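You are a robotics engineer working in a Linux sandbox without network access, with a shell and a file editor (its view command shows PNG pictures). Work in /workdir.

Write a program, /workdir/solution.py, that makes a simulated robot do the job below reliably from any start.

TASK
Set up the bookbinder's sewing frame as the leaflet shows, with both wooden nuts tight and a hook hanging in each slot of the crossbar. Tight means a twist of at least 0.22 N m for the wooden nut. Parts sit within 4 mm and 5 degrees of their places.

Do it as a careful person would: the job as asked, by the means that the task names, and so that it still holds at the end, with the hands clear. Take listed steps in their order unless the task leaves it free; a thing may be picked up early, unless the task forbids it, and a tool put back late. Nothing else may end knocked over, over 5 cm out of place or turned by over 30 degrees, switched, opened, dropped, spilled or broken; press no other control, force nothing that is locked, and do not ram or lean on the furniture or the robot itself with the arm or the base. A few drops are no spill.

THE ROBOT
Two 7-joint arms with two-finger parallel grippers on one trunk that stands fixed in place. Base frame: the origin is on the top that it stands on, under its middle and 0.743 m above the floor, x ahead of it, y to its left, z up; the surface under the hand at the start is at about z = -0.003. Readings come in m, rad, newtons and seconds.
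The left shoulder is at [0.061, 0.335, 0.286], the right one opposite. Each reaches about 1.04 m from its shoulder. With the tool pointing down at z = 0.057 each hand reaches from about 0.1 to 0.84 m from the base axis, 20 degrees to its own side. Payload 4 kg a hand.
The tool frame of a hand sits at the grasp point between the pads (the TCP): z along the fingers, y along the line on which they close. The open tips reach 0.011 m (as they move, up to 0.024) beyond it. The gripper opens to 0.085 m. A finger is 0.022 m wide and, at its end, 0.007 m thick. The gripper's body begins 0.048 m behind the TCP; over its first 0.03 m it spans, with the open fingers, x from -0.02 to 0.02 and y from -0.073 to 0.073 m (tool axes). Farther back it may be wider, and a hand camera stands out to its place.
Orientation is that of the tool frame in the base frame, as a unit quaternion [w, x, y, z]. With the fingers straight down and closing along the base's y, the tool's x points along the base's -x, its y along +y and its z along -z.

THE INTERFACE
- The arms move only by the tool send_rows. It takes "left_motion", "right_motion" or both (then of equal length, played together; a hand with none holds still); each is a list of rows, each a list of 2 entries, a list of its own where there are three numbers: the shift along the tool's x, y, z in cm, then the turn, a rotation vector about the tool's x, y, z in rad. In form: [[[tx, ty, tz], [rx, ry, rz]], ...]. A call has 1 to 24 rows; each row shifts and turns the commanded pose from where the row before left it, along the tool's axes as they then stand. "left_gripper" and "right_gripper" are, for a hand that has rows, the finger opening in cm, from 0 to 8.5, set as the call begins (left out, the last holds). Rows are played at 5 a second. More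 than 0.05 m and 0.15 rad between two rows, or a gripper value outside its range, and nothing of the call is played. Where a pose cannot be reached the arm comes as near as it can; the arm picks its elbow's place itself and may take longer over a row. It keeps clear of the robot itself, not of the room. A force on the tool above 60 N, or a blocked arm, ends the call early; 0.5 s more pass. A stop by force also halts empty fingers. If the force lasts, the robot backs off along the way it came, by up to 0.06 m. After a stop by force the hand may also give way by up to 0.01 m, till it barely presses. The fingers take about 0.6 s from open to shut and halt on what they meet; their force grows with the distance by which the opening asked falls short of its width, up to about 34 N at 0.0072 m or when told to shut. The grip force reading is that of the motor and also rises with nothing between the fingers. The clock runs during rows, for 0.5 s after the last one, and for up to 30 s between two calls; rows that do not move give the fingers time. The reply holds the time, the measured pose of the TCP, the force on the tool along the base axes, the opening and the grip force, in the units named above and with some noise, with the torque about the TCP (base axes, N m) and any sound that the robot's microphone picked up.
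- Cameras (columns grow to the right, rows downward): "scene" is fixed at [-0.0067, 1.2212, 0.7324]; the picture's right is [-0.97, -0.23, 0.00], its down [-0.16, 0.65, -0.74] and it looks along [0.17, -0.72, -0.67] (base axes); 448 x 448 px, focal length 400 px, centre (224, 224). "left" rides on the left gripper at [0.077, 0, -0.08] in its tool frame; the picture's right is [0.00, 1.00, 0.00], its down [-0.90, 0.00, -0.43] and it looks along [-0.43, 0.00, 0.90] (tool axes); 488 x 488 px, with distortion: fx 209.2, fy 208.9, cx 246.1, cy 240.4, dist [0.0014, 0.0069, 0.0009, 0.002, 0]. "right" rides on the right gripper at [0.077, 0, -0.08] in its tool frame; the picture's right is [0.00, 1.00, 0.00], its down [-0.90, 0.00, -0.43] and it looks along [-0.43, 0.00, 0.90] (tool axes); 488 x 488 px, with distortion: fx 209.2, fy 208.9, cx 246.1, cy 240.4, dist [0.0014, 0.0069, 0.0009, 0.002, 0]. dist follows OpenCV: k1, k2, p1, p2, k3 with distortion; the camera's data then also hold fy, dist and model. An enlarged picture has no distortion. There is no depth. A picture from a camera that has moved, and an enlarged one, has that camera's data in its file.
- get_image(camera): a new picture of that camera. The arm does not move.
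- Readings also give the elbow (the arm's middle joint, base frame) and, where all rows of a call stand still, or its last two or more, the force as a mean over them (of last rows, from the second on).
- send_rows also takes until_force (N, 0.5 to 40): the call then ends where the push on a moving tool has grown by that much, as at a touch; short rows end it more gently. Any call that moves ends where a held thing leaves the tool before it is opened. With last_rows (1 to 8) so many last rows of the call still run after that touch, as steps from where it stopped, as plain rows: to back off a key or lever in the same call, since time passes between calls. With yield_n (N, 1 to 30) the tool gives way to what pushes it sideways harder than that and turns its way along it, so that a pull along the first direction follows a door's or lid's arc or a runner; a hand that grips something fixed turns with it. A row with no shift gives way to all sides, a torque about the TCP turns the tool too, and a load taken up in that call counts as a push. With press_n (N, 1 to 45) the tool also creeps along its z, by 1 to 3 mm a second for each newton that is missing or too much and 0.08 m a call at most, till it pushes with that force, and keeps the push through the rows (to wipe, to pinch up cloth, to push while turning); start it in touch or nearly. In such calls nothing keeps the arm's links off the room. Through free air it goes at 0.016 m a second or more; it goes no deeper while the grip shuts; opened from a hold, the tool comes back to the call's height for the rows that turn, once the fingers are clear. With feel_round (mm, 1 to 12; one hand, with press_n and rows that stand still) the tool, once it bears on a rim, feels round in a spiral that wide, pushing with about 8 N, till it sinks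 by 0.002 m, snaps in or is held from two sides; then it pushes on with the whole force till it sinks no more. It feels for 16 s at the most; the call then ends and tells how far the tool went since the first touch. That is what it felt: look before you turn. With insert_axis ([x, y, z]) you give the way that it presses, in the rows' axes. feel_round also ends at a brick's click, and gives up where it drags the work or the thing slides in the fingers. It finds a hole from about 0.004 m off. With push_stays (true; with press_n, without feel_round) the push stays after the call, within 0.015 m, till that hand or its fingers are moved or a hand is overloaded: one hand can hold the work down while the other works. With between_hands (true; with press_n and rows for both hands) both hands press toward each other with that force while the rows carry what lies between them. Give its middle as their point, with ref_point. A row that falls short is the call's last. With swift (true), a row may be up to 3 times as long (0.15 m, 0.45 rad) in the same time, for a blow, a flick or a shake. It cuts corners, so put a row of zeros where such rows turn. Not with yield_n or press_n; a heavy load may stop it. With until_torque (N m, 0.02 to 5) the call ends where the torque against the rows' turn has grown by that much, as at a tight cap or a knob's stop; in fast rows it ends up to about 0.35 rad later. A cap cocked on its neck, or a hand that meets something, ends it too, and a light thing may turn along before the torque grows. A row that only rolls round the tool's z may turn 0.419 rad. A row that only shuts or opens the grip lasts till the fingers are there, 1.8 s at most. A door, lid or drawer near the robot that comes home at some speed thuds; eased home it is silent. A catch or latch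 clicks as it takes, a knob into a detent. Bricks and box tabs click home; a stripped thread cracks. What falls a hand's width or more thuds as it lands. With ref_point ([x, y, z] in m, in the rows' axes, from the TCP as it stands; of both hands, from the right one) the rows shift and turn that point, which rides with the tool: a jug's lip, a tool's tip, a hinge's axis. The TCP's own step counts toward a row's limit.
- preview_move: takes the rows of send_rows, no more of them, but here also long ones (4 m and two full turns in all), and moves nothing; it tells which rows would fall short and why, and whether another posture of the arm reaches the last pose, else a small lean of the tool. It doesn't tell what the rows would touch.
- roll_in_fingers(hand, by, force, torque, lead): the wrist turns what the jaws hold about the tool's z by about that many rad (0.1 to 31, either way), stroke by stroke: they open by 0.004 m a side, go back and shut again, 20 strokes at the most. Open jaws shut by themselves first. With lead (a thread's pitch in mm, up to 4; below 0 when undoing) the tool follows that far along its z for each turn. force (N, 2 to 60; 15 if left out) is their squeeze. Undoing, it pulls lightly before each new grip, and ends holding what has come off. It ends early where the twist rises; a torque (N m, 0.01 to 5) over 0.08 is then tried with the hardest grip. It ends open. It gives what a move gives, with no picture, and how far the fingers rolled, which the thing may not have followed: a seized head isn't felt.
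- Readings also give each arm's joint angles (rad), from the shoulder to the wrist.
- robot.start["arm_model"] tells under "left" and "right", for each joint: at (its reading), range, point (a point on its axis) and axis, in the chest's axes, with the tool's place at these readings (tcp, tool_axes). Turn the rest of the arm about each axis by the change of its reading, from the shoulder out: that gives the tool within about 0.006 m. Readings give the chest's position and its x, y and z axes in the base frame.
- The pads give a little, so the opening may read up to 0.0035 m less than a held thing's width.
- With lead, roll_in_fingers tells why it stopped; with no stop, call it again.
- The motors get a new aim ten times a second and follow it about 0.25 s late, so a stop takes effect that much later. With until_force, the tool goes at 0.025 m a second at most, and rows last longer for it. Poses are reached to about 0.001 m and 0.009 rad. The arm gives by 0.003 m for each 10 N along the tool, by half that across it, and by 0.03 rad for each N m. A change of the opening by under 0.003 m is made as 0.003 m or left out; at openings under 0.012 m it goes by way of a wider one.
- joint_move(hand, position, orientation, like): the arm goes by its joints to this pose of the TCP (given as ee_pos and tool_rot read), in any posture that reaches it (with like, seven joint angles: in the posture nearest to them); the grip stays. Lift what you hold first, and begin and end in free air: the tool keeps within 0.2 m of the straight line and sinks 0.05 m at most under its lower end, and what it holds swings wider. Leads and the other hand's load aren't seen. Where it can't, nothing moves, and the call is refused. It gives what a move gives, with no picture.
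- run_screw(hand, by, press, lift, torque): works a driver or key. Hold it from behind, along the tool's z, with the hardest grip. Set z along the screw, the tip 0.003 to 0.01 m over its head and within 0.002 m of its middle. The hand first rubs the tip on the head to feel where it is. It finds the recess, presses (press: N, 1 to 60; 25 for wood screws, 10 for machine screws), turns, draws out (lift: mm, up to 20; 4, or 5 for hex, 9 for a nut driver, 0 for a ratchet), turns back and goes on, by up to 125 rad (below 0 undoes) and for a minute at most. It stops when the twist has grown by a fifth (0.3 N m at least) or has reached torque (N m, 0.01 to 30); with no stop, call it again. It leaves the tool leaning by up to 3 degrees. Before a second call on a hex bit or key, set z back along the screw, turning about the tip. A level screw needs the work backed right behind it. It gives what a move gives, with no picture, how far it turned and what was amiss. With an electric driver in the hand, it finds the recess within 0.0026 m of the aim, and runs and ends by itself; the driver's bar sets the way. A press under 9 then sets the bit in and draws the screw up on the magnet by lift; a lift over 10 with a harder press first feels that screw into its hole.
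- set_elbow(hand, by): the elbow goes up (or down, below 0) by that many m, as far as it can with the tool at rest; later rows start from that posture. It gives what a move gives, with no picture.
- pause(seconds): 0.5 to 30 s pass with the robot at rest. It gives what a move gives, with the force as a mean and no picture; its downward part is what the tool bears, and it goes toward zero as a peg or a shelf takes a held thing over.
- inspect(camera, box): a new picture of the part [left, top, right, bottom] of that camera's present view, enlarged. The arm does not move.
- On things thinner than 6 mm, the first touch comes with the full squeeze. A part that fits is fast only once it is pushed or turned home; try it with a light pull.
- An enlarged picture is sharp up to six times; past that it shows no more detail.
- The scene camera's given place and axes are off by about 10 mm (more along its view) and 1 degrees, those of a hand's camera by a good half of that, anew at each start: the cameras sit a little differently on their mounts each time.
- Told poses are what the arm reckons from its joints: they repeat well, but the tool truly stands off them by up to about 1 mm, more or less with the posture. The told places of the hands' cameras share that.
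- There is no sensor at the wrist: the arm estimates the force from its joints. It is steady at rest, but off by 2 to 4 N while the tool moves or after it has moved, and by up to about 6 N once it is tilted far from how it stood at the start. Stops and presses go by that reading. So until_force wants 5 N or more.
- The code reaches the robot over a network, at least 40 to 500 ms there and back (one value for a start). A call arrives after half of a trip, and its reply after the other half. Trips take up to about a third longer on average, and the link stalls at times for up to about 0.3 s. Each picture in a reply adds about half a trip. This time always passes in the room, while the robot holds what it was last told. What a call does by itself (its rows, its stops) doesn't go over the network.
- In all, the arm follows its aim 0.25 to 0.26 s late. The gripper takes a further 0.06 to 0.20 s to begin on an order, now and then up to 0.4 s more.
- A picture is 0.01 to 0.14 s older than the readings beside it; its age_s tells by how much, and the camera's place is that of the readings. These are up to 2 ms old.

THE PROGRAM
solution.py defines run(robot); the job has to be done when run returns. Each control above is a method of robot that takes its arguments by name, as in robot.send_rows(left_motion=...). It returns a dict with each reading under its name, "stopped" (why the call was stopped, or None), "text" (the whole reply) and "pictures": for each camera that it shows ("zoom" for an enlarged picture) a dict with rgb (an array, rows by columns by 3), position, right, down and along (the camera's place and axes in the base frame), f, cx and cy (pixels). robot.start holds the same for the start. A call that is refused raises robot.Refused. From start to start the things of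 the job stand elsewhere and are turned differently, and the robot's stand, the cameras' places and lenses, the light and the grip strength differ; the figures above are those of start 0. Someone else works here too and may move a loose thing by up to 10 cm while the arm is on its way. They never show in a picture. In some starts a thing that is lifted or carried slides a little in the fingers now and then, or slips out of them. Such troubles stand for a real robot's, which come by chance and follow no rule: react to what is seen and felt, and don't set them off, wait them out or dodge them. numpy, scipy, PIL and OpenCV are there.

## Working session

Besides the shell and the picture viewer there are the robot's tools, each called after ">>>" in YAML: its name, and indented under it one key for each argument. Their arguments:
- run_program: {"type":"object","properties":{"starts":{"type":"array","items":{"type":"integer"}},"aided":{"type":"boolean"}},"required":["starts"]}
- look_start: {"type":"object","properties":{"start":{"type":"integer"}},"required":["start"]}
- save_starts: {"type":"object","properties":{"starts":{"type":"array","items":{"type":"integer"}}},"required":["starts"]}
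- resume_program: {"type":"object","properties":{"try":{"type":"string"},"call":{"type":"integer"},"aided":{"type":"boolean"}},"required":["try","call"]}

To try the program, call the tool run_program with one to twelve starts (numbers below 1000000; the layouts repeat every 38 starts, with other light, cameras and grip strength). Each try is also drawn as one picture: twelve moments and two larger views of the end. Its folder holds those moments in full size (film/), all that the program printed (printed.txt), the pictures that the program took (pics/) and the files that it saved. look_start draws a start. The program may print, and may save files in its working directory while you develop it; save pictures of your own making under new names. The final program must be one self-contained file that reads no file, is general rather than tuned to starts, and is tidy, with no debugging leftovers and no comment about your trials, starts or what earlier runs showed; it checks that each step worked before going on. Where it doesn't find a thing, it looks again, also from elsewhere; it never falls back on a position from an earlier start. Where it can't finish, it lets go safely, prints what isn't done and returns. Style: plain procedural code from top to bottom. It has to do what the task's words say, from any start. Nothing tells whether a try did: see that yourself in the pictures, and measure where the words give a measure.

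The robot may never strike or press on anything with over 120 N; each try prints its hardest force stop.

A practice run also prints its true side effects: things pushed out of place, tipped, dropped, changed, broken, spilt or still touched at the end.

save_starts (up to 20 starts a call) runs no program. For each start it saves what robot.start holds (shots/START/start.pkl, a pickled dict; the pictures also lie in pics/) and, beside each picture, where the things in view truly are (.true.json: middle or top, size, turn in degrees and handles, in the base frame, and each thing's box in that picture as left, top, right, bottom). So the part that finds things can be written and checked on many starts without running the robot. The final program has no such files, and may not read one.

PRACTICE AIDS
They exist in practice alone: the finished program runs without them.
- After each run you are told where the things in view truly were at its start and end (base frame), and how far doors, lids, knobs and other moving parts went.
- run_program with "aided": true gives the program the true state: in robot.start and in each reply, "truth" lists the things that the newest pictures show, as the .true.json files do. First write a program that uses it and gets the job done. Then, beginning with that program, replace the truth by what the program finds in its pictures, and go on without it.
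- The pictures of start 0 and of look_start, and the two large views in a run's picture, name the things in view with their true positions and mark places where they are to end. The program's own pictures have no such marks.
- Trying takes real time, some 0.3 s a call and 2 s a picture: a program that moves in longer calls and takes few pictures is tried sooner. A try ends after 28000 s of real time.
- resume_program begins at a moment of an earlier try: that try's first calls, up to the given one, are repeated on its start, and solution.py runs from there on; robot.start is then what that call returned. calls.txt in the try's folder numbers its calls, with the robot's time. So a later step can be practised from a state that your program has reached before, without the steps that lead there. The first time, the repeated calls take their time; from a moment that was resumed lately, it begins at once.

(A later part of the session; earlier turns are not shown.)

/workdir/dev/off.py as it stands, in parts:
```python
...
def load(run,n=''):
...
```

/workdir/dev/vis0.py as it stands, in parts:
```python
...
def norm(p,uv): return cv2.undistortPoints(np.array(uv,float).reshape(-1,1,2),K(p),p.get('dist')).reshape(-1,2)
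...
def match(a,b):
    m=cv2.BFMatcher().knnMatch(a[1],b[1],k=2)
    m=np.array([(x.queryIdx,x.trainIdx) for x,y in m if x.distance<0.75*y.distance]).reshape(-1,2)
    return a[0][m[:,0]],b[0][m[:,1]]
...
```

```bash
cd /workdir; grep -E "^[0-9]+ (8[45][0-9]|86[0-9])\." runs/032_start137/calls.txt | head -30 | tr '\n' ';'; python - <<'E'
import pickle,glob
r=pickle.load(open(sorted(glob.glob('/workdir/runs/032_start137/fits*.pkl'))[-1],'rb'))[0]
print([t for t in r['truth'] if t['name']=='wooden nut'][0]); print(r['pictures'][0][2])
E
for d in runs/02[6-9]_* runs/03[012]_*; do awk -v d=$(basename $d) '/> tighten/{on=1; printf "\n%s ", substr(d,1,4) substr(d,10)} on&&/plan_turning/{printf "n%s: ",$NF} on&&/until_torque/&&/stopped in row/{match($0,/row [0-9]+/); printf "S%s ", substr($0,RSTART+4,RLENGTH-4)} on&&/let_nut_go/{v=$4; if(v>0.1||v<-0.1) printf "%s ",v; else printf ". "} /> pick_up/{on=0}' $d/log.txt; done | sed 's/\. /./g' | grep -v '^$' | cut -c1-110 | paste - - | column -t -s$'\t' | cut -c1-200
```

```text
492 840.8 s send_rows;493 842.4 s send_rows;494 845.6 s send_rows;495 846.8 s send_rows;496 848.0 s send_rows;497 850.0 s send_rows;498 851.3 s send_rows;499 852.2 s send_rows;500 853.2 s send_rows;501 854.1 s send_rows;502 855.1 s send_rows;503 856.1 s send_rows;504 857.1 s send_rows;505 858.0 s send_rows;506 859.0 s send_rows;507 860.0 s send_rows;508 860.9 s send_rows;509 861.9 s send_rows;510 863.0 s send_rows;511 864.2 s send_rows;512 865.1 s send_rows;513 866.9 s send_rows;514 868.2 s send_rows;{'name': 'wooden nut', 'centre': [0.538, 0.212, 0.201], 'size': [0.038, 0.038, 0.024], 'yaw': 30.0, 'tilt': 0, 'foot_top_z': [0.189, 0.213]}
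{'stopped': None, 'time': 1302.6, 'left_ee_pos': [0.4236, 0.3052, 0.2826], 'left_tool_rot': [-0.001, 0.558, 0.83, 0.0], 'left_force': [0.4, 0.8, 0.0], 'left_mean force': [0.39, 0.76, 0.03], 'left_moment': [-0.16, 0.06, -0.05], 'left_grip_width': 0.0848, 'left_finger_force': 0.1, 'left_joint angles': [0.124, 0.164, 0.068, 1.759, -0.01, 1.22, -2.011], 'left_elbow': [0.1298, 0.327, 0.701], 'right_ee_pos': [0.3469, -0.2414, 0.4197], 'right_tool_rot': [0.0, 0.807, -0.59, 0.0], 'right_force': [0.2, 2.2, -1.5], 'right_mean force': [0.27, 2.13, -1.51], 'right_moment': [-0.43, 0.02, 0.14], 'right_grip_width': 0.0853, 'right_finger_force': 0.0, 'right_joint angles': [0.496, -0.038, 0.192, 1.536, 0.007, 1.642, -1.566], 'right_elbow': [0.0499, -0.3421, 0.7058], 'chest position': [-0.0, 0.0, 0.2858], 'chest axes': [[1.0, 0.0, 0.0], [0.0, 1.0, 0.0], [0.0, 0.0, 1.0]]}bash: column: command not found
awk: fatal: cannot open file `runs/027_start4/log.txt' for reading: No such file or directory
awk: fatal: cannot open file `runs/028_start4/log.txt' for reading: No such file or directory
```

```bash
cd /workdir; cat > dev/tw.sh <<'E'
#!/bin/bash
cd /workdir; for d in "$@"; do [ -f $d/log.txt ] && awk -v d=$(basename $d) '/> tighten/{on=1; printf "\n%s ", substr(d,1,4) substr(d,10)} on&&/plan_turning/{printf "n%s: ",$NF} on&&/until_torque/&&/stopped in row/{match($0,/row [0-9]+/); printf "S%s ", substr($0,RSTART+4,RLENGTH-4)} on&&/let_nut_go/{v=$4; if(v>0.1||v<-0.1) printf "%s ",v; else printf ". "} /> pick_up/{on=0}' $d/log.txt; done | sed 's/\. /./g' | grep -v '^$' | cut -c1-130
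E
chmod +x dev/tw.sh; dev/tw.sh runs/029_* runs/03[012]_* | paste - - -
```

```text
029_15 n40: ......-0.11 .0.76 	029_15 n40: 0.24 .....-0.11 .0.67 	029_18 n40: ......S7 -0.11 S3 .S3 .S3 .S3 .
029_18 n40: S3 .S3 .S3 .S3 .S3 .S3 .S3 .S2 .S3 .S3 .S3 .	029_18 n40: S3 .S3 .S3 .S3 .S3 .S3 .S3 .S3 .S3 .S3 .S3 .	029_18 n40: S3 .S3 .S11 -0.18 S3 .S3 .S3 .S3 .S3 .S3 .S3 .S3 .
029_18 n40: S3 .S3 .S3 .S3 .S3 .S3 .S3 .S3 .S3 .S3 .S3 .	029_18 n40: S3 .S3 .S3 .S3 .S3 .S3 .S3 .S3 .S3 .S3 .S3 .	029_19 n40: .0.11 ..0.20 .....S14 .S21 .S9 .S5 .
029_19 n40: S4 .S4 .S3 .S4 .0.35 	029_19 n40: .......S19 -0.26 S5 .S3 -0.23 S4 .	029_19 n40: S3 -0.29 0.86 
029_21 n40: .-0.13 .0.23 ...-0.23 S14 .S2 -0.13 S7 .S3 .	029_21 n40: S2 .S2 .S19 .S3 .S6 .S3 .S14 ..S14 .S2 .S2 .	029_21 n40: S7 .S2 .S2 .S3 .0.14 0.20 S5 .S22 .S3 .S7 .S2 .S3 .
029_21 n40: S11 .S3 .S3 .S3 .S3 .S3 -0.16 S3 .S3 .S3 .S3 .S3 .	029_21 n40: S3 .S3 -0.11 S3 .S3 .S3 .S7 .S3 .S3 .S2 .S3 -0.13 S3 .	029_21 n40: S4 .S3 .S7 .S2 .S3 0.15 0.29 
029_21 n40: ..-0.17 ....0.19 0.34 	029_29 n40: .........S9 .0.38 	029_29 n40: ......0.17 ...S10 .0.17 0.47 
029_33 n40: .0.17 .......S18 .S10 .S3 -0.24 	029_33 n40: S5 -0.14 S6 .S6 .S3 -0.13 S2 -0.13 S6 .S2 .S14 .S3 -0.19 S2 -0.13 S6 .	029_33 n40: S6 .S2 -0.13 S3 -0.16 S6 .S6 .S6 .S6 .S6 .S14 .S6 .S3 .
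029_33 n40: S6 -0.16 S6 .S6 .S3 -0.13 S3 -0.25 S6 .S3 -0.14 S2 -0.14 S3 -0.18 S14 .S6 .	029_33 n40: S3 -0.13 S6 .S6 .S3 -0.13 S6 .S6 .S6 .S6 -0.11 S2 -0.13 S6 .S6 .	029_33 n40: S6 .S6 .S6 .S6 .S6 .S6 .S6 .S2 -0.11 S6 .S2 .S6 .
029_33 n40: S6 .S6 .S6 .S2 -0.14 S2 -0.11 S10 .S2 .S2 -0.11 S2 .S5 .S6 .	029_34 n40: ......S22 .0.12 0.41 	029_34 n40: ......0.11 0.49 
029_35 n40: ..0.18 .....S13 .S5 .S5 .S5 .	029_35 n40: S5 .S5 .S5 .S5 .S5 .S3 -0.40 S5 .S5 .S5 .S5 .S5 .	029_35 n40: S5 .S3 -0.38 S5 .S5 .S5 .S5 .S5 .S5 .S5 .S5 .S5 .
029_35 n40: S5 .S5 .S5 .S5 .S5 .S5 .S5 .S5 .S5 .S5 .S6 -0.12 	029_35 n40: S5 .S5 .S5 .S5 .S5 .S5 .S5 .S5 .S5 .S5 .S5 .	029_35 n40: S5 .S5 .S3 -0.24 S5 .S5 .S5 .S5 .S5 .S5 .S5 .S18 -0.17 
029_35 n40: S2 -0.14 S5 .S6 .S5 .S5 .S5 .S5 .S6 .S5 .S5 .S5 .	029_4 n40: .......0.22 0.39 	029_4 n40: ..-0.14 .....S16 .S15 0.11 0.38 
030_0 n40: .........0.15 0.63 	030_0 n31: ...........S8 -0.34 0.33 	030_1 n40: ......S23 .0.54 
030_1 n40: ......S24 -0.69 0.54 	030_13 n40: ..0.13 .0.16 ....S6 .0.37 	030_13 n40: .....0.16 ..-0.11 S23 .0.57 
030_2 n40: 0.18 .....-0.12 .S22 .0.35 	030_2 n40: 0.14 ....0.14 .0.15 .....0.31 	030_3 n40: .....0.11 ..S14 -0.14 0.33 
030_3 n40: ....-0.12 ..S14 -0.33 0.60 	030_5 n40: ......S11 .0.16 .S13 .0.30 	030_5 n40: 0.13 .....0.27 ...S8 -0.14 0.27 
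031_120 n40: .......S5 -0.44 0.44 	031_120 n40: .......S9 .0.26 0.36 	031_121 n40: 0.16 ....0.12 .S7 ..S18 .0.13 .S5 -0.30 0.75 
031_121 n7: ....	031_122 n40: ......S17 .0.14 0.34 	031_122 n16: ......0.12 .........0.11 ..0.13 0.26 0.34 
031_123 n40: .........S14 -0.31 0.28 	031_123 n40: ........S20 .0.64 	031_124 n40: .........0.22 0.11 0.36 
031_124 n40: .....0.20 ...S13 -0.16 0.44 	031_125 n40: .......0.16 0.35 	031_125 n40: ......0.11 ..0.39 
031_126 n40: .......S20 .0.66 	031_126 n40: .-0.11 .0.13 ..0.12 .S20 -0.55 0.46 	031_128 n40: ......0.18 ..S9 .0.54 
031_128 n40: .........0.15 0.37 	031_130 n40: ..0.14 ..S13 ..S7 ....S8 ..0.11 .S14 -0.18 0.63 	031_130 n40: ....S13 ...S12 ....S10 -0.20 0.37 
031_131 n40: ...........S14 -0.23 0.20 0.55 	031_131 n40: .-0.16 .0.12 .....-0.12 S15 .0.48 	032_121 n40: ....S11 -0.14 0.12 .S20 -0.18 0.27 
032_121 n7: ..........................................S5 -0.46 0.57 	032_128 n40: .......S12 .0.21 0.41 	032_128 n40: .......S10 -0.37 0.36 
032_134 n40: .....0.16 ...S15 .0.26 0.44 	032_134 n40: -0.12 -0.17 0.11 ...-0.12 -0.13 ..S24 .0.38 	032_134 n40: S3 0.21 0.15 0.43 
032_136 n40: .........S15 .0.26 0.63 	032_136 n40: .........S7 -0.22 0.58 	032_136 n40: S4 .0.51 
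032_137 n40: .........S15 .0.46 	032_137 n40: ....S21 ..S7 ..S12 ..	032_138 n40: ........0.11 0.43 
032_138 n40: ......0.32 0.41 	032_139 n40: .........S4 -0.43 0.26 0.61 	032_139 n40: .........S15 -0.56 0.44 
032_140 n40: 0.11 ......S12 -0.15 0.34 	032_140 n16: .0.15 ..-0.12 ......-0.13 .....-0.11 0.17 0.30 	032_140 n40: S5 .0.33 
032_141 n40: ......S12 .0.34 	032_141 n40: .......0.13 0.40 	032_142 n40: .-0.18 ...0.15 ....S8 -0.20 0.29 
032_142 n40: .....0.12 ...S14 -0.24 0.26 0.56 	032_144 n40: .....0.26 ...S24 .0.24 0.55 	032_144 n40: .........S2 .0.48 
032_150 n40: .......0.46 0.48 	032_150 n40: .......S15 .0.18 0.56 	032_150 n40: S24 .0.37 
```

```bash
cd /workdir; cp solution.py dev/sol_wrap.py; cat > solution.py <<'E'
import numpy as np
from scipy.spatial.transform import Rotation as R
def run(robot):
    h='left'; out=open('exp.txt','w'); st={'cmd':0.,'y0':None,'n':None,'N':0}
    def show(tag,r):
        w,x,y,z=r[h+'_tool_rot']; m=R.from_quat([x,y,z,w]).as_matrix(); yaw=-np.arctan2(m[1,0],m[0,0])
        if st['y0'] is None: st['y0']=yaw
        lag=(st['cmd']-(yaw-st['y0'])+np.pi)%(2*np.pi)-np.pi
        T=r.get('truth') or []; p=np.array(r[h+'_ee_pos'])
        near=lambda n:min([t for t in T if t['name']==n] or [dict(centre=[0,0,0],yaw=0)],key=lambda t:np.linalg.norm(p-t['centre']))
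        n=near('wooden nut')
        if st['n'] is not None: st['N']+=(st['n']-n['yaw']+60)%360-60
        st['n']=n['yaw']
        print('%-6s t%.1f cmd %.2f lag %5.1f Mz %5.2f F %s w %.1f ff %.0f nut %d z %.0f up %d bed %d %s %s'%(tag,r['time'],st['cmd'],lag*1000,r[h+'_moment'][2],r[h+'_force'],r[h+'_grip_width']*1000,r[h+'_finger_force'],st['N'],n['centre'][2]*1000,near('frame upright')['yaw'],near('sewing frame bed')['yaw'],r[h+'_joint angles'][6],(r['stopped'] or '')[:20]),[l for l in r['text'].split('\n') if 'sound' in l or 'hear' in l] or '',file=out,flush=True)
    def rows(tag,n,a,**k):
        r=robot.send_rows(left_motion=[[[0,0,0],[0,0,a]]]*n,**k); st['cmd']+=n*a; show(tag,r); return r
    show('img',robot.get_image(camera='scene'))
    rows('turn',22,.22); rows('open',1,0,left_gripper=5.4); rows('back',22,-.22); rows('shut',1,0,left_gripper=0)
    for k in range(60):
        rows('nudge',1,.07)
        if k%6==5: rows('still',2,0); rows('open',1,0,left_gripper=5.4); rows('shut',1,0,left_gripper=0)
    rows('open',1,0,left_gripper=5.4)
E
```

```text
(no output)
```

>>> resume_program:
  try: "032_start137"
  call: 498
  aided: true

```text
start 137: the program crashed; ended at 852 s after 1 calls; force stops 0; side effects: sf nut1 is still touched; picture: runs/033_start137/film.png
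truly, at the start (base frame, m): sewing frame bed middle [0.444, 0.312, 0.01], turned -67.0 degrees; frame upright middle [0.48, 0.541, 0.095], turned 14.0 degrees; frame upright middle [0.591, 0.524, 0.095], turned -121.0 degrees; crossbar middle [0.655, 0.369, 0.003], turned -47.0 degrees; tape hook middle [0.237, 0.169, 0.048], turned -136.0 degrees; tape hook middle [0.199, 0.133, 0.048], turned -136.0 degrees; tape hook middle [0.161, 0.096, 0.048], turned -136.0 degrees; wooden nut middle [0.621, 0.62, 0.006], turned -162.0 degrees; wooden nut middle [0.727, 0.392, 0.006], turned -167.0 degrees; leaflet middle [0.608, -0.003, 0.117], turned -130.0 degrees; hook stand middle [0.199, 0.133, 0.03], turned -136.0 degrees; letter o type middle [0.167, -0.073, 0.012], turned -134.0 degrees; letter a type middle [0.128, -0.035, 0.012], turned -134.0 degrees; letter p type middle [0.133, -0.107, 0.012], turned -134.0 degrees; letter e type middle [0.095, -0.069, 0.012], turned -134.0 degrees
truly, at the end (base frame, m): sewing frame bed middle [0.444, 0.312, 0.01], turned -67.0 degrees; frame upright middle [0.438, 0.449, 0.103], turned 23.0 degrees; frame upright middle [0.538, 0.211, 0.103], turned -157.0 degrees; crossbar middle [0.487, 0.33, 0.179], turned -68.0 degrees; tape hook middle [0.237, 0.169, 0.048], turned -136.0 degrees; tape hook middle [0.199, 0.133, 0.048], turned -136.0 degrees; tape hook middle [0.161, 0.096, 0.048], turned -136.0 degrees; wooden nut middle [0.538, 0.211, 0.201], turned 29.0 degrees; wooden nut middle [0.438, 0.448, 0.203], turned 158.0 degrees; upright stand middle [0.717, 0.536, 0.009], turned -134.0 degrees; hook stand middle [0.199, 0.133, 0.03], turned -136.0 degrees
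Traceback (most recent call last):
  File "solution.py", line 17, in run
    show('img',robot.get_image(camera='scene'))
    ~~~~^^^^^^^^^^^^^^^^^^^^^^^^^^^^^^^^^^^^^^^
  File "solution.py", line 6, in show
    w,x,y,z=r[h+'_tool_rot']; m=R.from_quat([x,y,z,w]).as_matrix(); yaw=-np.arctan2(m[1,0],m[0,0])
            ~^^^^^^^^^^^^^^^
KeyError: 'left_tool_rot'
```

```bash
cd /workdir; sed -i "s/    show('img',robot.get_image(camera='scene'))/    robot.get_image(camera='scene'); rows('still',2,0)/" solution.py
```

```text
(no output)
```

>>> resume_program:
  try: "032_start137"
  call: 498
  aided: true

```text
start 137: the program ran to its end; ended at 966 s after 97 calls; force stops 0; side effects: none; picture: runs/034_start137/film.png
truly, at the start (base frame, m): sewing frame bed middle [0.444, 0.312, 0.01], turned -67.0 degrees; frame upright middle [0.48, 0.541, 0.095], turned 14.0 degrees; frame upright middle [0.591, 0.524, 0.095], turned -121.0 degrees; crossbar middle [0.655, 0.369, 0.003], turned -47.0 degrees; tape hook middle [0.237, 0.169, 0.048], turned -136.0 degrees; tape hook middle [0.199, 0.133, 0.048], turned -136.0 degrees; tape hook middle [0.161, 0.096, 0.048], turned -136.0 degrees; wooden nut middle [0.621, 0.62, 0.006], turned -162.0 degrees; wooden nut middle [0.727, 0.392, 0.006], turned -167.0 degrees; leaflet middle [0.608, -0.003, 0.117], turned -130.0 degrees; hook stand middle [0.199, 0.133, 0.03], turned -136.0 degrees; letter o type middle [0.167, -0.073, 0.012], turned -134.0 degrees; letter a type middle [0.128, -0.035, 0.012], turned -134.0 degrees; letter p type middle [0.133, -0.107, 0.012], turned -134.0 degrees; letter e type middle [0.095, -0.069, 0.012], turned -134.0 degrees
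truly, at the end (base frame, m): sewing frame bed middle [0.444, 0.312, 0.01], turned -67.0 degrees; frame upright middle [0.438, 0.449, 0.103], turned 22.0 degrees; frame upright middle [0.538, 0.212, 0.103], turned -157.0 degrees; crossbar middle [0.488, 0.33, 0.179], turned -67.0 degrees; tape hook middle [0.237, 0.169, 0.048], turned -136.0 degrees; tape hook middle [0.199, 0.133, 0.048], turned -136.0 degrees; tape hook middle [0.161, 0.096, 0.048], turned -136.0 degrees; wooden nut middle [0.538, 0.212, 0.201], turned 40.0 degrees; wooden nut middle [0.438, 0.449, 0.201], turned 3.0 degrees; upright stand middle [0.717, 0.536, 0.009], turned -134.0 degrees; hook stand middle [0.199, 0.133, 0.03], turned -136.0 degrees
```

```bash
cd /workdir; cat $(ls -d runs/03*_start137 | tail -1)/exp.txt | cut -c1-130
```

```text
still  t852.8 cmd 0.00 lag   0.0 Mz  0.19 F [1.5, 2.8, 1.6] w 37.6 ff 36 nut 0 z 203 up 23 bed -67 -1.689  
turn   t857.9 cmd 4.84 lag  -9.8 Mz  0.00 F [0.9, 2.0, 3.5] w 37.2 ff 36 nut 280 z 202 up 22 bed -67 2.393  
open   t859.1 cmd 4.84 lag  -2.6 Mz -0.03 F [0.7, 1.2, 0.4] w 54.0 ff 0 nut 280 z 202 up 23 bed -67 2.398  
back   t864.3 cmd 0.00 lag  -0.0 Mz  0.06 F [-0.4, 0.9, 0.3] w 54.0 ff 0 nut 280 z 202 up 23 bed -67 -1.686  
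shut   t866.2 cmd 0.00 lag   0.0 Mz  0.08 F [0.3, 1.6, 1.7] w 37.6 ff 35 nut 280 z 202 up 23 bed -67 -1.693  
nudge  t867.1 cmd 0.07 lag   1.5 Mz  0.16 F [1.0, 2.1, 2.5] w 37.6 ff 35 nut 284 z 202 up 23 bed -67 -1.632  
nudge  t868.0 cmd 0.14 lag   0.8 Mz  0.08 F [1.4, 2.6, 2.7] w 37.6 ff 35 nut 288 z 202 up 23 bed -67 -1.562  
nudge  t869.0 cmd 0.21 lag  -0.6 Mz  0.12 F [1.3, 1.4, 3.0] w 37.6 ff 36 nut 292 z 202 up 22 bed -67 -1.506  
nudge  t869.9 cmd 0.28 lag   1.9 Mz  0.10 F [0.7, 1.2, 2.2] w 37.6 ff 35 nut 296 z 202 up 22 bed -67 -1.449  
nudge  t870.9 cmd 0.35 lag  -0.4 Mz  0.16 F [1.6, 1.5, 3.5] w 37.6 ff 36 nut 300 z 202 up 22 bed -67 -1.391  
nudge  t871.8 cmd 0.42 lag   0.7 Mz  0.05 F [1.9, 2.3, 3.1] w 37.6 ff 36 nut 304 z 202 up 22 bed -67 -1.333  
still  t872.9 cmd 0.42 lag  -1.2 Mz  0.04 F [2.0, 2.4, 3.1] w 37.6 ff 36 nut 304 z 202 up 22 bed -67 -1.333  
open   t874.2 cmd 0.42 lag  -1.2 Mz  0.12 F [1.3, 1.7, 0.3] w 54.4 ff 0 nut 304 z 202 up 22 bed -67 -1.328  
shut   t876.1 cmd 0.42 lag  -1.2 Mz -0.03 F [1.6, 1.6, 2.5] w 37.6 ff 36 nut 304 z 202 up 22 bed -67 -1.332  
nudge  t877.0 cmd 0.49 lag   1.1 Mz  0.04 F [0.6, 2.1, 2.7] w 37.6 ff 35 nut 308 z 202 up 22 bed -67 -1.274  
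nudge  t878.0 cmd 0.56 lag  -1.7 Mz -0.03 F [0.7, 3.0, 3.6] w 37.6 ff 36 nut 312 z 202 up 22 bed -67 -1.22  
nudge  t878.9 cmd 0.63 lag   2.9 Mz  0.03 F [1.3, 1.6, 4.1] w 37.6 ff 36 nut 316 z 202 up 22 bed -67 -1.162  
nudge  t879.9 cmd 0.70 lag  -1.4 Mz  0.06 F [1.4, 1.1, 4.4] w 37.6 ff 36 nut 320 z 202 up 22 bed -67 -1.105  
nudge  t880.8 cmd 0.77 lag  -1.2 Mz  0.16 F [1.3, 1.1, 4.1] w 37.6 ff 35 nut 324 z 202 up 22 bed -67 -1.049  
nudge  t881.8 cmd 0.84 lag  -1.9 Mz  0.17 F [0.6, 1.6, 3.8] w 37.6 ff 36 nut 328 z 202 up 22 bed -67 -0.991  
still  t882.9 cmd 0.84 lag  -3.7 Mz  0.17 F [0.6, 1.6, 3.5] w 37.6 ff 35 nut 328 z 202 up 22 bed -67 -0.991  
open   t884.2 cmd 0.84 lag  -3.7 Mz  0.11 F [1.2, 1.2, 0.5] w 54.4 ff 0 nut 328 z 202 up 22 bed -67 -0.991  
shut   t886.1 cmd 0.84 lag  -3.7 Mz  0.09 F [1.1, 1.3, 0.7] w 37.6 ff 36 nut 328 z 202 up 22 bed -67 -0.991  
nudge  t887.0 cmd 0.91 lag  -1.9 Mz  0.09 F [1.1, 0.0, 0.2] w 37.6 ff 36 nut 332 z 202 up 22 bed -67 -0.929  
nudge  t888.0 cmd 0.98 lag   1.5 Mz  0.18 F [0.4, 0.5, -0.4] w 37.6 ff 35 nut 335 z 202 up 22 bed -67 -0.876  
nudge  t888.9 cmd 1.05 lag   2.1 Mz  0.15 F [0.5, 0.3, -0.7] w 37.6 ff 36 nut 339 z 202 up 22 bed -67 -0.822  
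nudge  t889.9 cmd 1.12 lag  -5.0 Mz  0.10 F [-0.2, 0.2, 0.0] w 37.6 ff 36 nut 344 z 202 up 22 bed -67 -0.763  
nudge  t890.8 cmd 1.19 lag  -0.3 Mz  0.13 F [1.0, -0.3, 1.1] w 37.6 ff 36 nut 347 z 202 up 22 bed -67 -0.709  
nudge  t891.7 cmd 1.26 lag   7.2 Mz  0.34 F [0.7, 0.1, 0.9] w 37.6 ff 36 nut 350 z 202 up 21 bed -67 -0.658  
still  t892.9 cmd 1.26 lag   5.9 Mz  0.33 F [0.5, -0.3, 0.9] w 37.6 ff 35 nut 350 z 202 up 21 bed -67 -0.656  
open   t894.0 cmd 1.26 lag  -4.1 Mz  0.05 F [0.2, -0.4, 0.3] w 54.4 ff 0 nut 350 z 202 up 22 bed -67 -0.649  
shut   t895.6 cmd 1.26 lag  -4.1 Mz  0.08 F [0.9, 0.2, 1.6] w 37.2 ff 36 nut 350 z 202 up 22 bed -67 -0.651  
nudge  t896.5 cmd 1.33 lag   6.5 Mz  0.08 F [0.1, 0.0, 4.4] w 37.2 ff 35 nut 353 z 202 up 22 bed -67 -0.602  
nudge  t897.4 cmd 1.40 lag  14.2 Mz  0.31 F [-0.2, 1.9, 4.8] w 37.2 ff 36 nut 356 z 202 up 21 bed -67 -0.545  
nudge  t898.4 cmd 1.47 lag  -2.0 Mz  0.01 F [0.8, 2.3, 4.0] w 37.2 ff 36 nut 361 z 201 up 21 bed -67 -0.48  
nudge  t899.4 cmd 1.54 lag  -0.1 Mz  0.09 F [-0.5, 1.2, 4.8] w 37.2 ff 36 nut 365 z 201 up 22 bed -67 -0.428  
nudge  t900.4 cmd 1.61 lag   0.2 Mz  0.15 F [-1.6, 1.9, 4.6] w 37.2 ff 36 nut 369 z 201 up 22 bed -67 -0.374  
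nudge  t901.3 cmd 1.68 lag   4.6 Mz  0.11 F [-1.4, 1.3, 3.4] w 37.2 ff 36 nut 373 z 201 up 21 bed -67 -0.321  
still  t902.4 cmd 1.68 lag   1.8 Mz  0.09 F [-1.3, 1.3, 3.2] w 37.2 ff 35 nut 373 z 201 up 21 bed -67 -0.321  
open   t903.7 cmd 1.68 lag  -1.0 Mz  0.10 F [0.3, 1.6, 0.2] w 54.0 ff 0 nut 373 z 201 up 22 bed -67 -0.319  
shut   t905.6 cmd 1.68 lag  -1.0 Mz  0.06 F [0.0, 2.1, 3.4] w 37.2 ff 36 nut 373 z 201 up 22 bed -67 -0.319  
nudge  t906.5 cmd 1.75 lag   0.2 Mz  0.13 F [0.7, 1.7, 4.1] w 37.2 ff 36 nut 377 z 201 up 22 bed -67 -0.267  
nudge  t907.5 cmd 1.82 lag   0.9 Mz  0.07 F [1.2, 1.8, 3.2] w 37.2 ff 35 nut 381 z 201 up 22 bed -67 -0.201  
nudge  t908.4 cmd 1.89 lag   0.9 Mz  0.08 F [0.2, 2.5, 3.8] w 37.2 ff 35 nut 385 z 201 up 22 bed -67 -0.147  
nudge  t909.3 cmd 1.96 lag   0.2 Mz  0.15 F [0.6, 1.1, 3.8] w 37.2 ff 36 nut 389 z 201 up 22 bed -67 -0.093  
nudge  t910.3 cmd 2.03 lag   2.2 Mz  0.12 F [0.2, 0.5, 3.0] w 37.2 ff 35 nut 393 z 201 up 22 bed -67 -0.04  
nudge  t911.2 cmd 2.10 lag   1.6 Mz  0.12 F [1.4, 1.1, 2.6] w 37.2 ff 36 nut 397 z 201 up 22 bed -67 0.016  
still  t912.3 cmd 2.10 lag   1.6 Mz  0.11 F [1.2, 1.2, 2.6] w 37.2 ff 36 nut 397 z 201 up 22 bed -67 0.016  
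open   t913.6 cmd 2.10 lag   1.6 Mz  0.08 F [1.9, 1.3, -0.4] w 54.0 ff 0 nut 397 z 201 up 22 bed -67 0.017  
shut   t915.5 cmd 2.10 lag   1.6 Mz  0.01 F [1.5, 1.5, 2.9] w 37.2 ff 36 nut 396 z 201 up 22 bed -67 0.016  
nudge  t916.4 cmd 2.17 lag   1.7 Mz  0.08 F [0.8, 0.9, 2.8] w 37.2 ff 36 nut 400 z 201 up 22 bed -67 0.07  
nudge  t917.3 cmd 2.24 lag   3.4 Mz  0.11 F [0.4, 0.2, 2.2] w 37.2 ff 35 nut 404 z 201 up 22 bed -67 0.126  
nudge  t918.2 cmd 2.31 lag   1.3 Mz  0.13 F [0.0, -0.3, 3.2] w 37.2 ff 36 nut 409 z 201 up 22 bed -67 0.183  
nudge  t919.2 cmd 2.38 lag   4.3 Mz  0.27 F [-0.6, 2.2, 4.8] w 37.2 ff 36 nut 412 z 201 up 22 bed -67 0.246  
nudge  t920.1 cmd 2.45 lag   2.0 Mz  0.24 F [-0.4, 2.4, 5.5] w 37.2 ff 36 nut 416 z 201 up 22 bed -67 0.302  
nudge  t921.0 cmd 2.52 lag   4.1 Mz  0.28 F [-0.3, 2.9, 4.8] w 37.2 ff 36 nut 420 z 201 up 22 bed -67 0.358  
still  t922.2 cmd 2.52 lag   0.2 Mz  0.26 F [-0.3, 2.8, 5.0] w 37.2 ff 36 nut 420 z 201 up 22 bed -67 0.36  
open   t923.5 cmd 2.52 lag   0.2 Mz  0.15 F [0.3, 1.7, 1.3] w 54.0 ff 0 nut 420 z 201 up 22 bed -67 0.365  
shut   t925.3 cmd 2.52 lag   2.1 Mz  0.15 F [-0.6, 2.9, 3.1] w 37.2 ff 36 nut 420 z 201 up 22 bed -67 0.358  
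nudge  t926.3 cmd 2.59 lag  -3.6 Mz  0.09 F [1.0, 2.2, 2.7] w 37.2 ff 36 nut 424 z 201 up 22 bed -67 0.419  
nudge  t927.2 cmd 2.66 lag   1.7 Mz  0.14 F [0.0, 1.8, 3.7] w 37.2 ff 36 nut 428 z 201 up 22 bed -67 0.469  
nudge  t928.2 cmd 2.73 lag   5.2 Mz  0.10 F [-0.2, 2.4, 3.6] w 37.2 ff 36 nut 432 z 201 up 22 bed -67 0.525  
nudge  t929.1 cmd 2.80 lag  -1.1 Mz  0.18 F [-0.4, 1.3, 3.7] w 37.2 ff 36 nut 436 z 201 up 22 bed -67 0.588  
nudge  t930.1 cmd 2.87 lag   0.8 Mz  0.27 F [-0.2, 2.0, 3.7] w 37.2 ff 36 nut 440 z 201 up 22 bed -67 0.642  
nudge  t931.0 cmd 2.94 lag   4.8 Mz  0.24 F [-0.6, 1.5, 3.8] w 37.2 ff 36 nut 444 z 201 up 22 bed -67 0.712  
still  t932.1 cmd 2.94 lag   4.8 Mz  0.23 F [-0.7, 1.5, 3.7] w 37.2 ff 36 nut 444 z 201 up 22 bed -67 0.712  
open   t933.3 cmd 2.94 lag  -3.2 Mz  0.15 F [0.2, 0.4, 1.1] w 54.0 ff 0 nut 444 z 201 up 22 bed -67 0.728  
shut   t934.9 cmd 2.94 lag  -1.2 Mz -0.02 F [0.5, 1.2, 4.1] w 37.2 ff 36 nut 444 z 201 up 22 bed -67 0.719  
nudge  t935.8 cmd 3.01 lag   0.7 Mz -0.04 F [1.3, 1.4, 4.1] w 37.2 ff 36 nut 448 z 201 up 22 bed -67 0.771  
nudge  t936.8 cmd 3.08 lag   4.7 Mz -0.06 F [0.7, 1.1, 4.1] w 37.2 ff 36 nut 452 z 201 up 22 bed -67 0.829  
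nudge  t937.7 cmd 3.15 lag   0.4 Mz -0.04 F [1.1, 0.8, 4.1] w 37.2 ff 36 nut 456 z 201 up 22 bed -67 0.89  
nudge  t938.9 cmd 3.22 lag   0.0 Mz  0.07 F [1.4, 2.7, 3.7] w 37.2 ff 36 nut 460 z 201 up 22 bed -67 0.944  
nudge  t939.8 cmd 3.29 lag   2.9 Mz  0.08 F [2.2, 2.8, 3.4] w 37.2 ff 35 nut 464 z 201 up 22 bed -67 1.007  
nudge  t940.8 cmd 3.36 lag   1.9 Mz  0.14 F [2.2, 2.6, 3.0] w 37.2 ff 35 nut 468 z 201 up 22 bed -67 1.066  
still  t942.0 cmd 3.36 lag   1.9 Mz  0.12 F [2.4, 2.5, 2.9] w 37.2 ff 35 nut 468 z 201 up 22 bed -67 1.068  
open   t943.1 cmd 3.36 lag   1.9 Mz  0.06 F [1.7, 1.1, -0.4] w 54.0 ff 0 nut 468 z 201 up 22 bed -67 1.066  
shut   t944.9 cmd 3.36 lag   1.9 Mz  0.06 F [1.3, 1.5, 2.9] w 36.7 ff 36 nut 467 z 201 up 22 bed -67 1.065  
nudge  t945.9 cmd 3.43 lag  -2.3 Mz  0.08 F [2.2, 1.8, 2.9] w 36.7 ff 36 nut 472 z 201 up 22 bed -67 1.129  
nudge  t946.8 cmd 3.50 lag   3.7 Mz  0.18 F [0.3, 2.3, 2.6] w 36.7 ff 36 nut 475 z 201 up 22 bed -67 1.185  
nudge  t947.8 cmd 3.57 lag  -1.7 Mz  0.09 F [-0.3, 2.8, 1.9] w 36.7 ff 36 nut 480 z 201 up 22 bed -67 1.25  
nudge  t948.8 cmd 3.64 lag  -1.3 Mz  0.17 F [0.0, 1.9, 3.3] w 36.7 ff 35 nut 484 z 201 up 22 bed -67 1.311  
nudge  t949.7 cmd 3.71 lag   0.4 Mz  0.14 F [-0.3, 2.7, 2.7] w 36.7 ff 36 nut 487 z 201 up 21 bed -67 1.379  
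nudge  t950.7 cmd 3.78 lag   1.3 Mz  0.19 F [-0.4, 2.7, 1.9] w 36.7 ff 36 nut 491 z 201 up 22 bed -67 1.438  
still  t951.8 cmd 3.78 lag  -1.3 Mz  0.19 F [-0.7, 2.9, 2.4] w 36.7 ff 36 nut 492 z 201 up 22 bed -67 1.443  
open   t953.3 cmd 3.78 lag  -1.3 Mz  0.09 F [-0.9, 0.4, -0.5] w 54.0 ff 0 nut 491 z 201 up 22 bed -67 1.452  
shut   t955.1 cmd 3.78 lag   0.5 Mz  0.00 F [0.7, 1.2, 2.4] w 36.7 ff 35 nut 491 z 201 up 22 bed -67 1.443  
nudge  t956.1 cmd 3.85 lag   2.5 Mz  0.08 F [1.5, 1.5, 2.5] w 36.7 ff 36 nut 495 z 201 up 22 bed -67 1.499  
nudge  t957.0 cmd 3.92 lag  -1.7 Mz  0.04 F [1.1, 1.8, 2.5] w 36.7 ff 35 nut 499 z 201 up 22 bed -67 1.564  
nudge  t958.0 cmd 3.99 lag   2.0 Mz -0.07 F [1.0, 1.0, 2.3] w 36.7 ff 36 nut 503 z 201 up 22 bed -67 1.621  
nudge  t958.9 cmd 4.06 lag   2.0 Mz  0.07 F [-0.1, 1.3, 1.9] w 36.7 ff 36 nut 507 z 201 up 22 bed -67 1.682  
nudge  t959.8 cmd 4.13 lag   1.0 Mz  0.15 F [0.8, 1.6, 1.7] w 36.7 ff 35 nut 511 z 201 up 22 bed -67 1.747  
nudge  t960.7 cmd 4.20 lag   2.2 Mz  0.23 F [0.9, 1.6, 2.4] w 36.7 ff 35 nut 515 z 201 up 22 bed -67 1.806  
still  t961.8 cmd 4.20 lag   2.2 Mz  0.22 F [1.0, 1.6, 2.4] w 36.7 ff 36 nut 515 z 201 up 21 bed -67 1.808  
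open   t963.0 cmd 4.20 lag  -5.0 Mz  0.15 F [1.0, 0.5, 0.6] w 54.0 ff 0 nut 515 z 201 up 22 bed -67 1.815  
shut   t964.6 cmd 4.20 lag  -5.0 Mz  0.14 F [1.2, 0.7, 1.1] w 36.7 ff 36 nut 515 z 201 up 22 bed -67 1.815  
open   t965.9 cmd 4.20 lag  -5.0 Mz  0.16 F [1.2, 0.6, 0.7] w 54.0 ff 0 nut 515 z 201 up 22 bed -67 1.815  
```

```bash
cd /workdir; python - <<'E'
s=open('solution.py').read()
s=s.replace("rows('turn',22,.22); rows('open',1,0,left_gripper=5.4); rows('back',22,-.22); rows('shut',1,0,left_gripper=0)",
"rows('open',1,0,left_gripper=5.4); robot.send_rows(left_motion=[[[0,0,-.45],[0,0,0]]]); rows('shut',1,0,left_gripper=0)\n    for n in (22,17): rows('turn',n,.22); rows('open',1,0,left_gripper=5.4); rows('back',n,-.22); rows('shut',1,0,left_gripper=0)")
s=s.replace("range(60)","range(42)").replace("near('frame upright')['yaw']","[t['yaw'] for t in T if t['name']=='wooden nut' and t is not n][0]").replace("if 'sound' in l or 'hear' in l","if l and not l.startswith(('left_','right_','chest','time','stopped'))")
s=s.replace("if k%6==5: rows('still',2,0); rows","if k%6==5: rows")
s+="    for k in range(3): robot.pause(seconds=30); rows('still',2,0)\n"
open('solution.py','w').write(s)
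E
cat > dev/ny.py <<'E'
import sys,glob,pickle,numpy as np
for d in sorted(glob.glob('/workdir/runs/'+sys.argv[1])):
    H={}
    for f in sorted(glob.glob(d+'/fits*.pkl')):
        r=pickle.load(open(f,'rb'))[0]
        if not r['pictures']: continue
        for t in r['truth']:
            if t['name']=='wooden nut' and t['centre'][2]>.17 and t['centre'][2]<.25:
                k=min(H,key=lambda k:np.hypot(*np.subtract(k,t['centre'][:2])),default=None)
                if k is None or np.hypot(*np.subtract(k,t['centre'][:2]))>.02: k=tuple(t['centre'][:2]); H[k]=[]
                e=(int(t['yaw']),round(t['centre'][2]*1000))
                if not H[k] or H[k][-1][1]!=e: H[k].append((int(r['pictures'][0][2]['time']),e))
    print(d[-3:],' | '.join(' '.join('%d:%d/%d'%(t,*e) for t,e in v[1:]) for v in H.values()))
E
python dev/ny.py '032*'
```

```text
121 716:65/234 | 1227:-85/231
128 594:-112/224 853:-111/224 | 853:122/224
134 663:159/199 1003:162/199 | 1003:26/199
136 731:-42/216 1042:-40/216 | 1042:-137/216 1528:-138/216
137 623:22/201 875:30/201 | 875:114/203
138 664:119/212 1303:120/212 | 916:108/212
139 697:-1/210 | 986:81/210
140 584:164/222 890:165/222 1273:163/222 | 890:132/222
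141 741:40/211 1049:41/211 | 1049:106/211
142 658:19/193 | 938:-111/193
144 614:-7/197 886:-5/197 | 886:62/197
150 683:-112/213 1007:-110/213 | 1007:-36/213
```

>>> resume_program:
  try: "032_start137"
  call: 498
  aided: true

```text
start 137: the program ran to its end; ended at 1041 s after 76 calls; force stops 0; side effects: none; picture: runs/035_start137/film.png
truly, at the start (base frame, m): sewing frame bed middle [0.444, 0.312, 0.01], turned -67.0 degrees; frame upright middle [0.48, 0.541, 0.095], turned 14.0 degrees; frame upright middle [0.591, 0.524, 0.095], turned -121.0 degrees; crossbar middle [0.655, 0.369, 0.003], turned -47.0 degrees; tape hook middle [0.237, 0.169, 0.048], turned -136.0 degrees; tape hook middle [0.199, 0.133, 0.048], turned -136.0 degrees; tape hook middle [0.161, 0.096, 0.048], turned -136.0 degrees; wooden nut middle [0.621, 0.62, 0.006], turned -162.0 degrees; wooden nut middle [0.727, 0.392, 0.006], turned -167.0 degrees; leaflet middle [0.608, -0.003, 0.117], turned -130.0 degrees; hook stand middle [0.199, 0.133, 0.03], turned -136.0 degrees; letter o type middle [0.167, -0.073, 0.012], turned -134.0 degrees; letter a type middle [0.128, -0.035, 0.012], turned -134.0 degrees; letter p type middle [0.133, -0.107, 0.012], turned -134.0 degrees; letter e type middle [0.095, -0.069, 0.012], turned -134.0 degrees
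truly, at the end (base frame, m): sewing frame bed middle [0.444, 0.312, 0.01], turned -67.0 degrees; frame upright middle [0.438, 0.449, 0.103], turned 21.0 degrees; frame upright middle [0.538, 0.212, 0.103], turned -157.0 degrees; crossbar middle [0.487, 0.331, 0.179], turned -67.0 degrees; tape hook middle [0.237, 0.169, 0.048], turned -136.0 degrees; tape hook middle [0.199, 0.133, 0.048], turned -136.0 degrees; tape hook middle [0.161, 0.096, 0.048], turned -136.0 degrees; wooden nut middle [0.538, 0.212, 0.201], turned 29.0 degrees; wooden nut middle [0.438, 0.449, 0.201], turned -10.0 degrees; upright stand middle [0.717, 0.536, 0.009], turned -134.0 degrees; hook stand middle [0.199, 0.133, 0.03], turned -136.0 degrees
```

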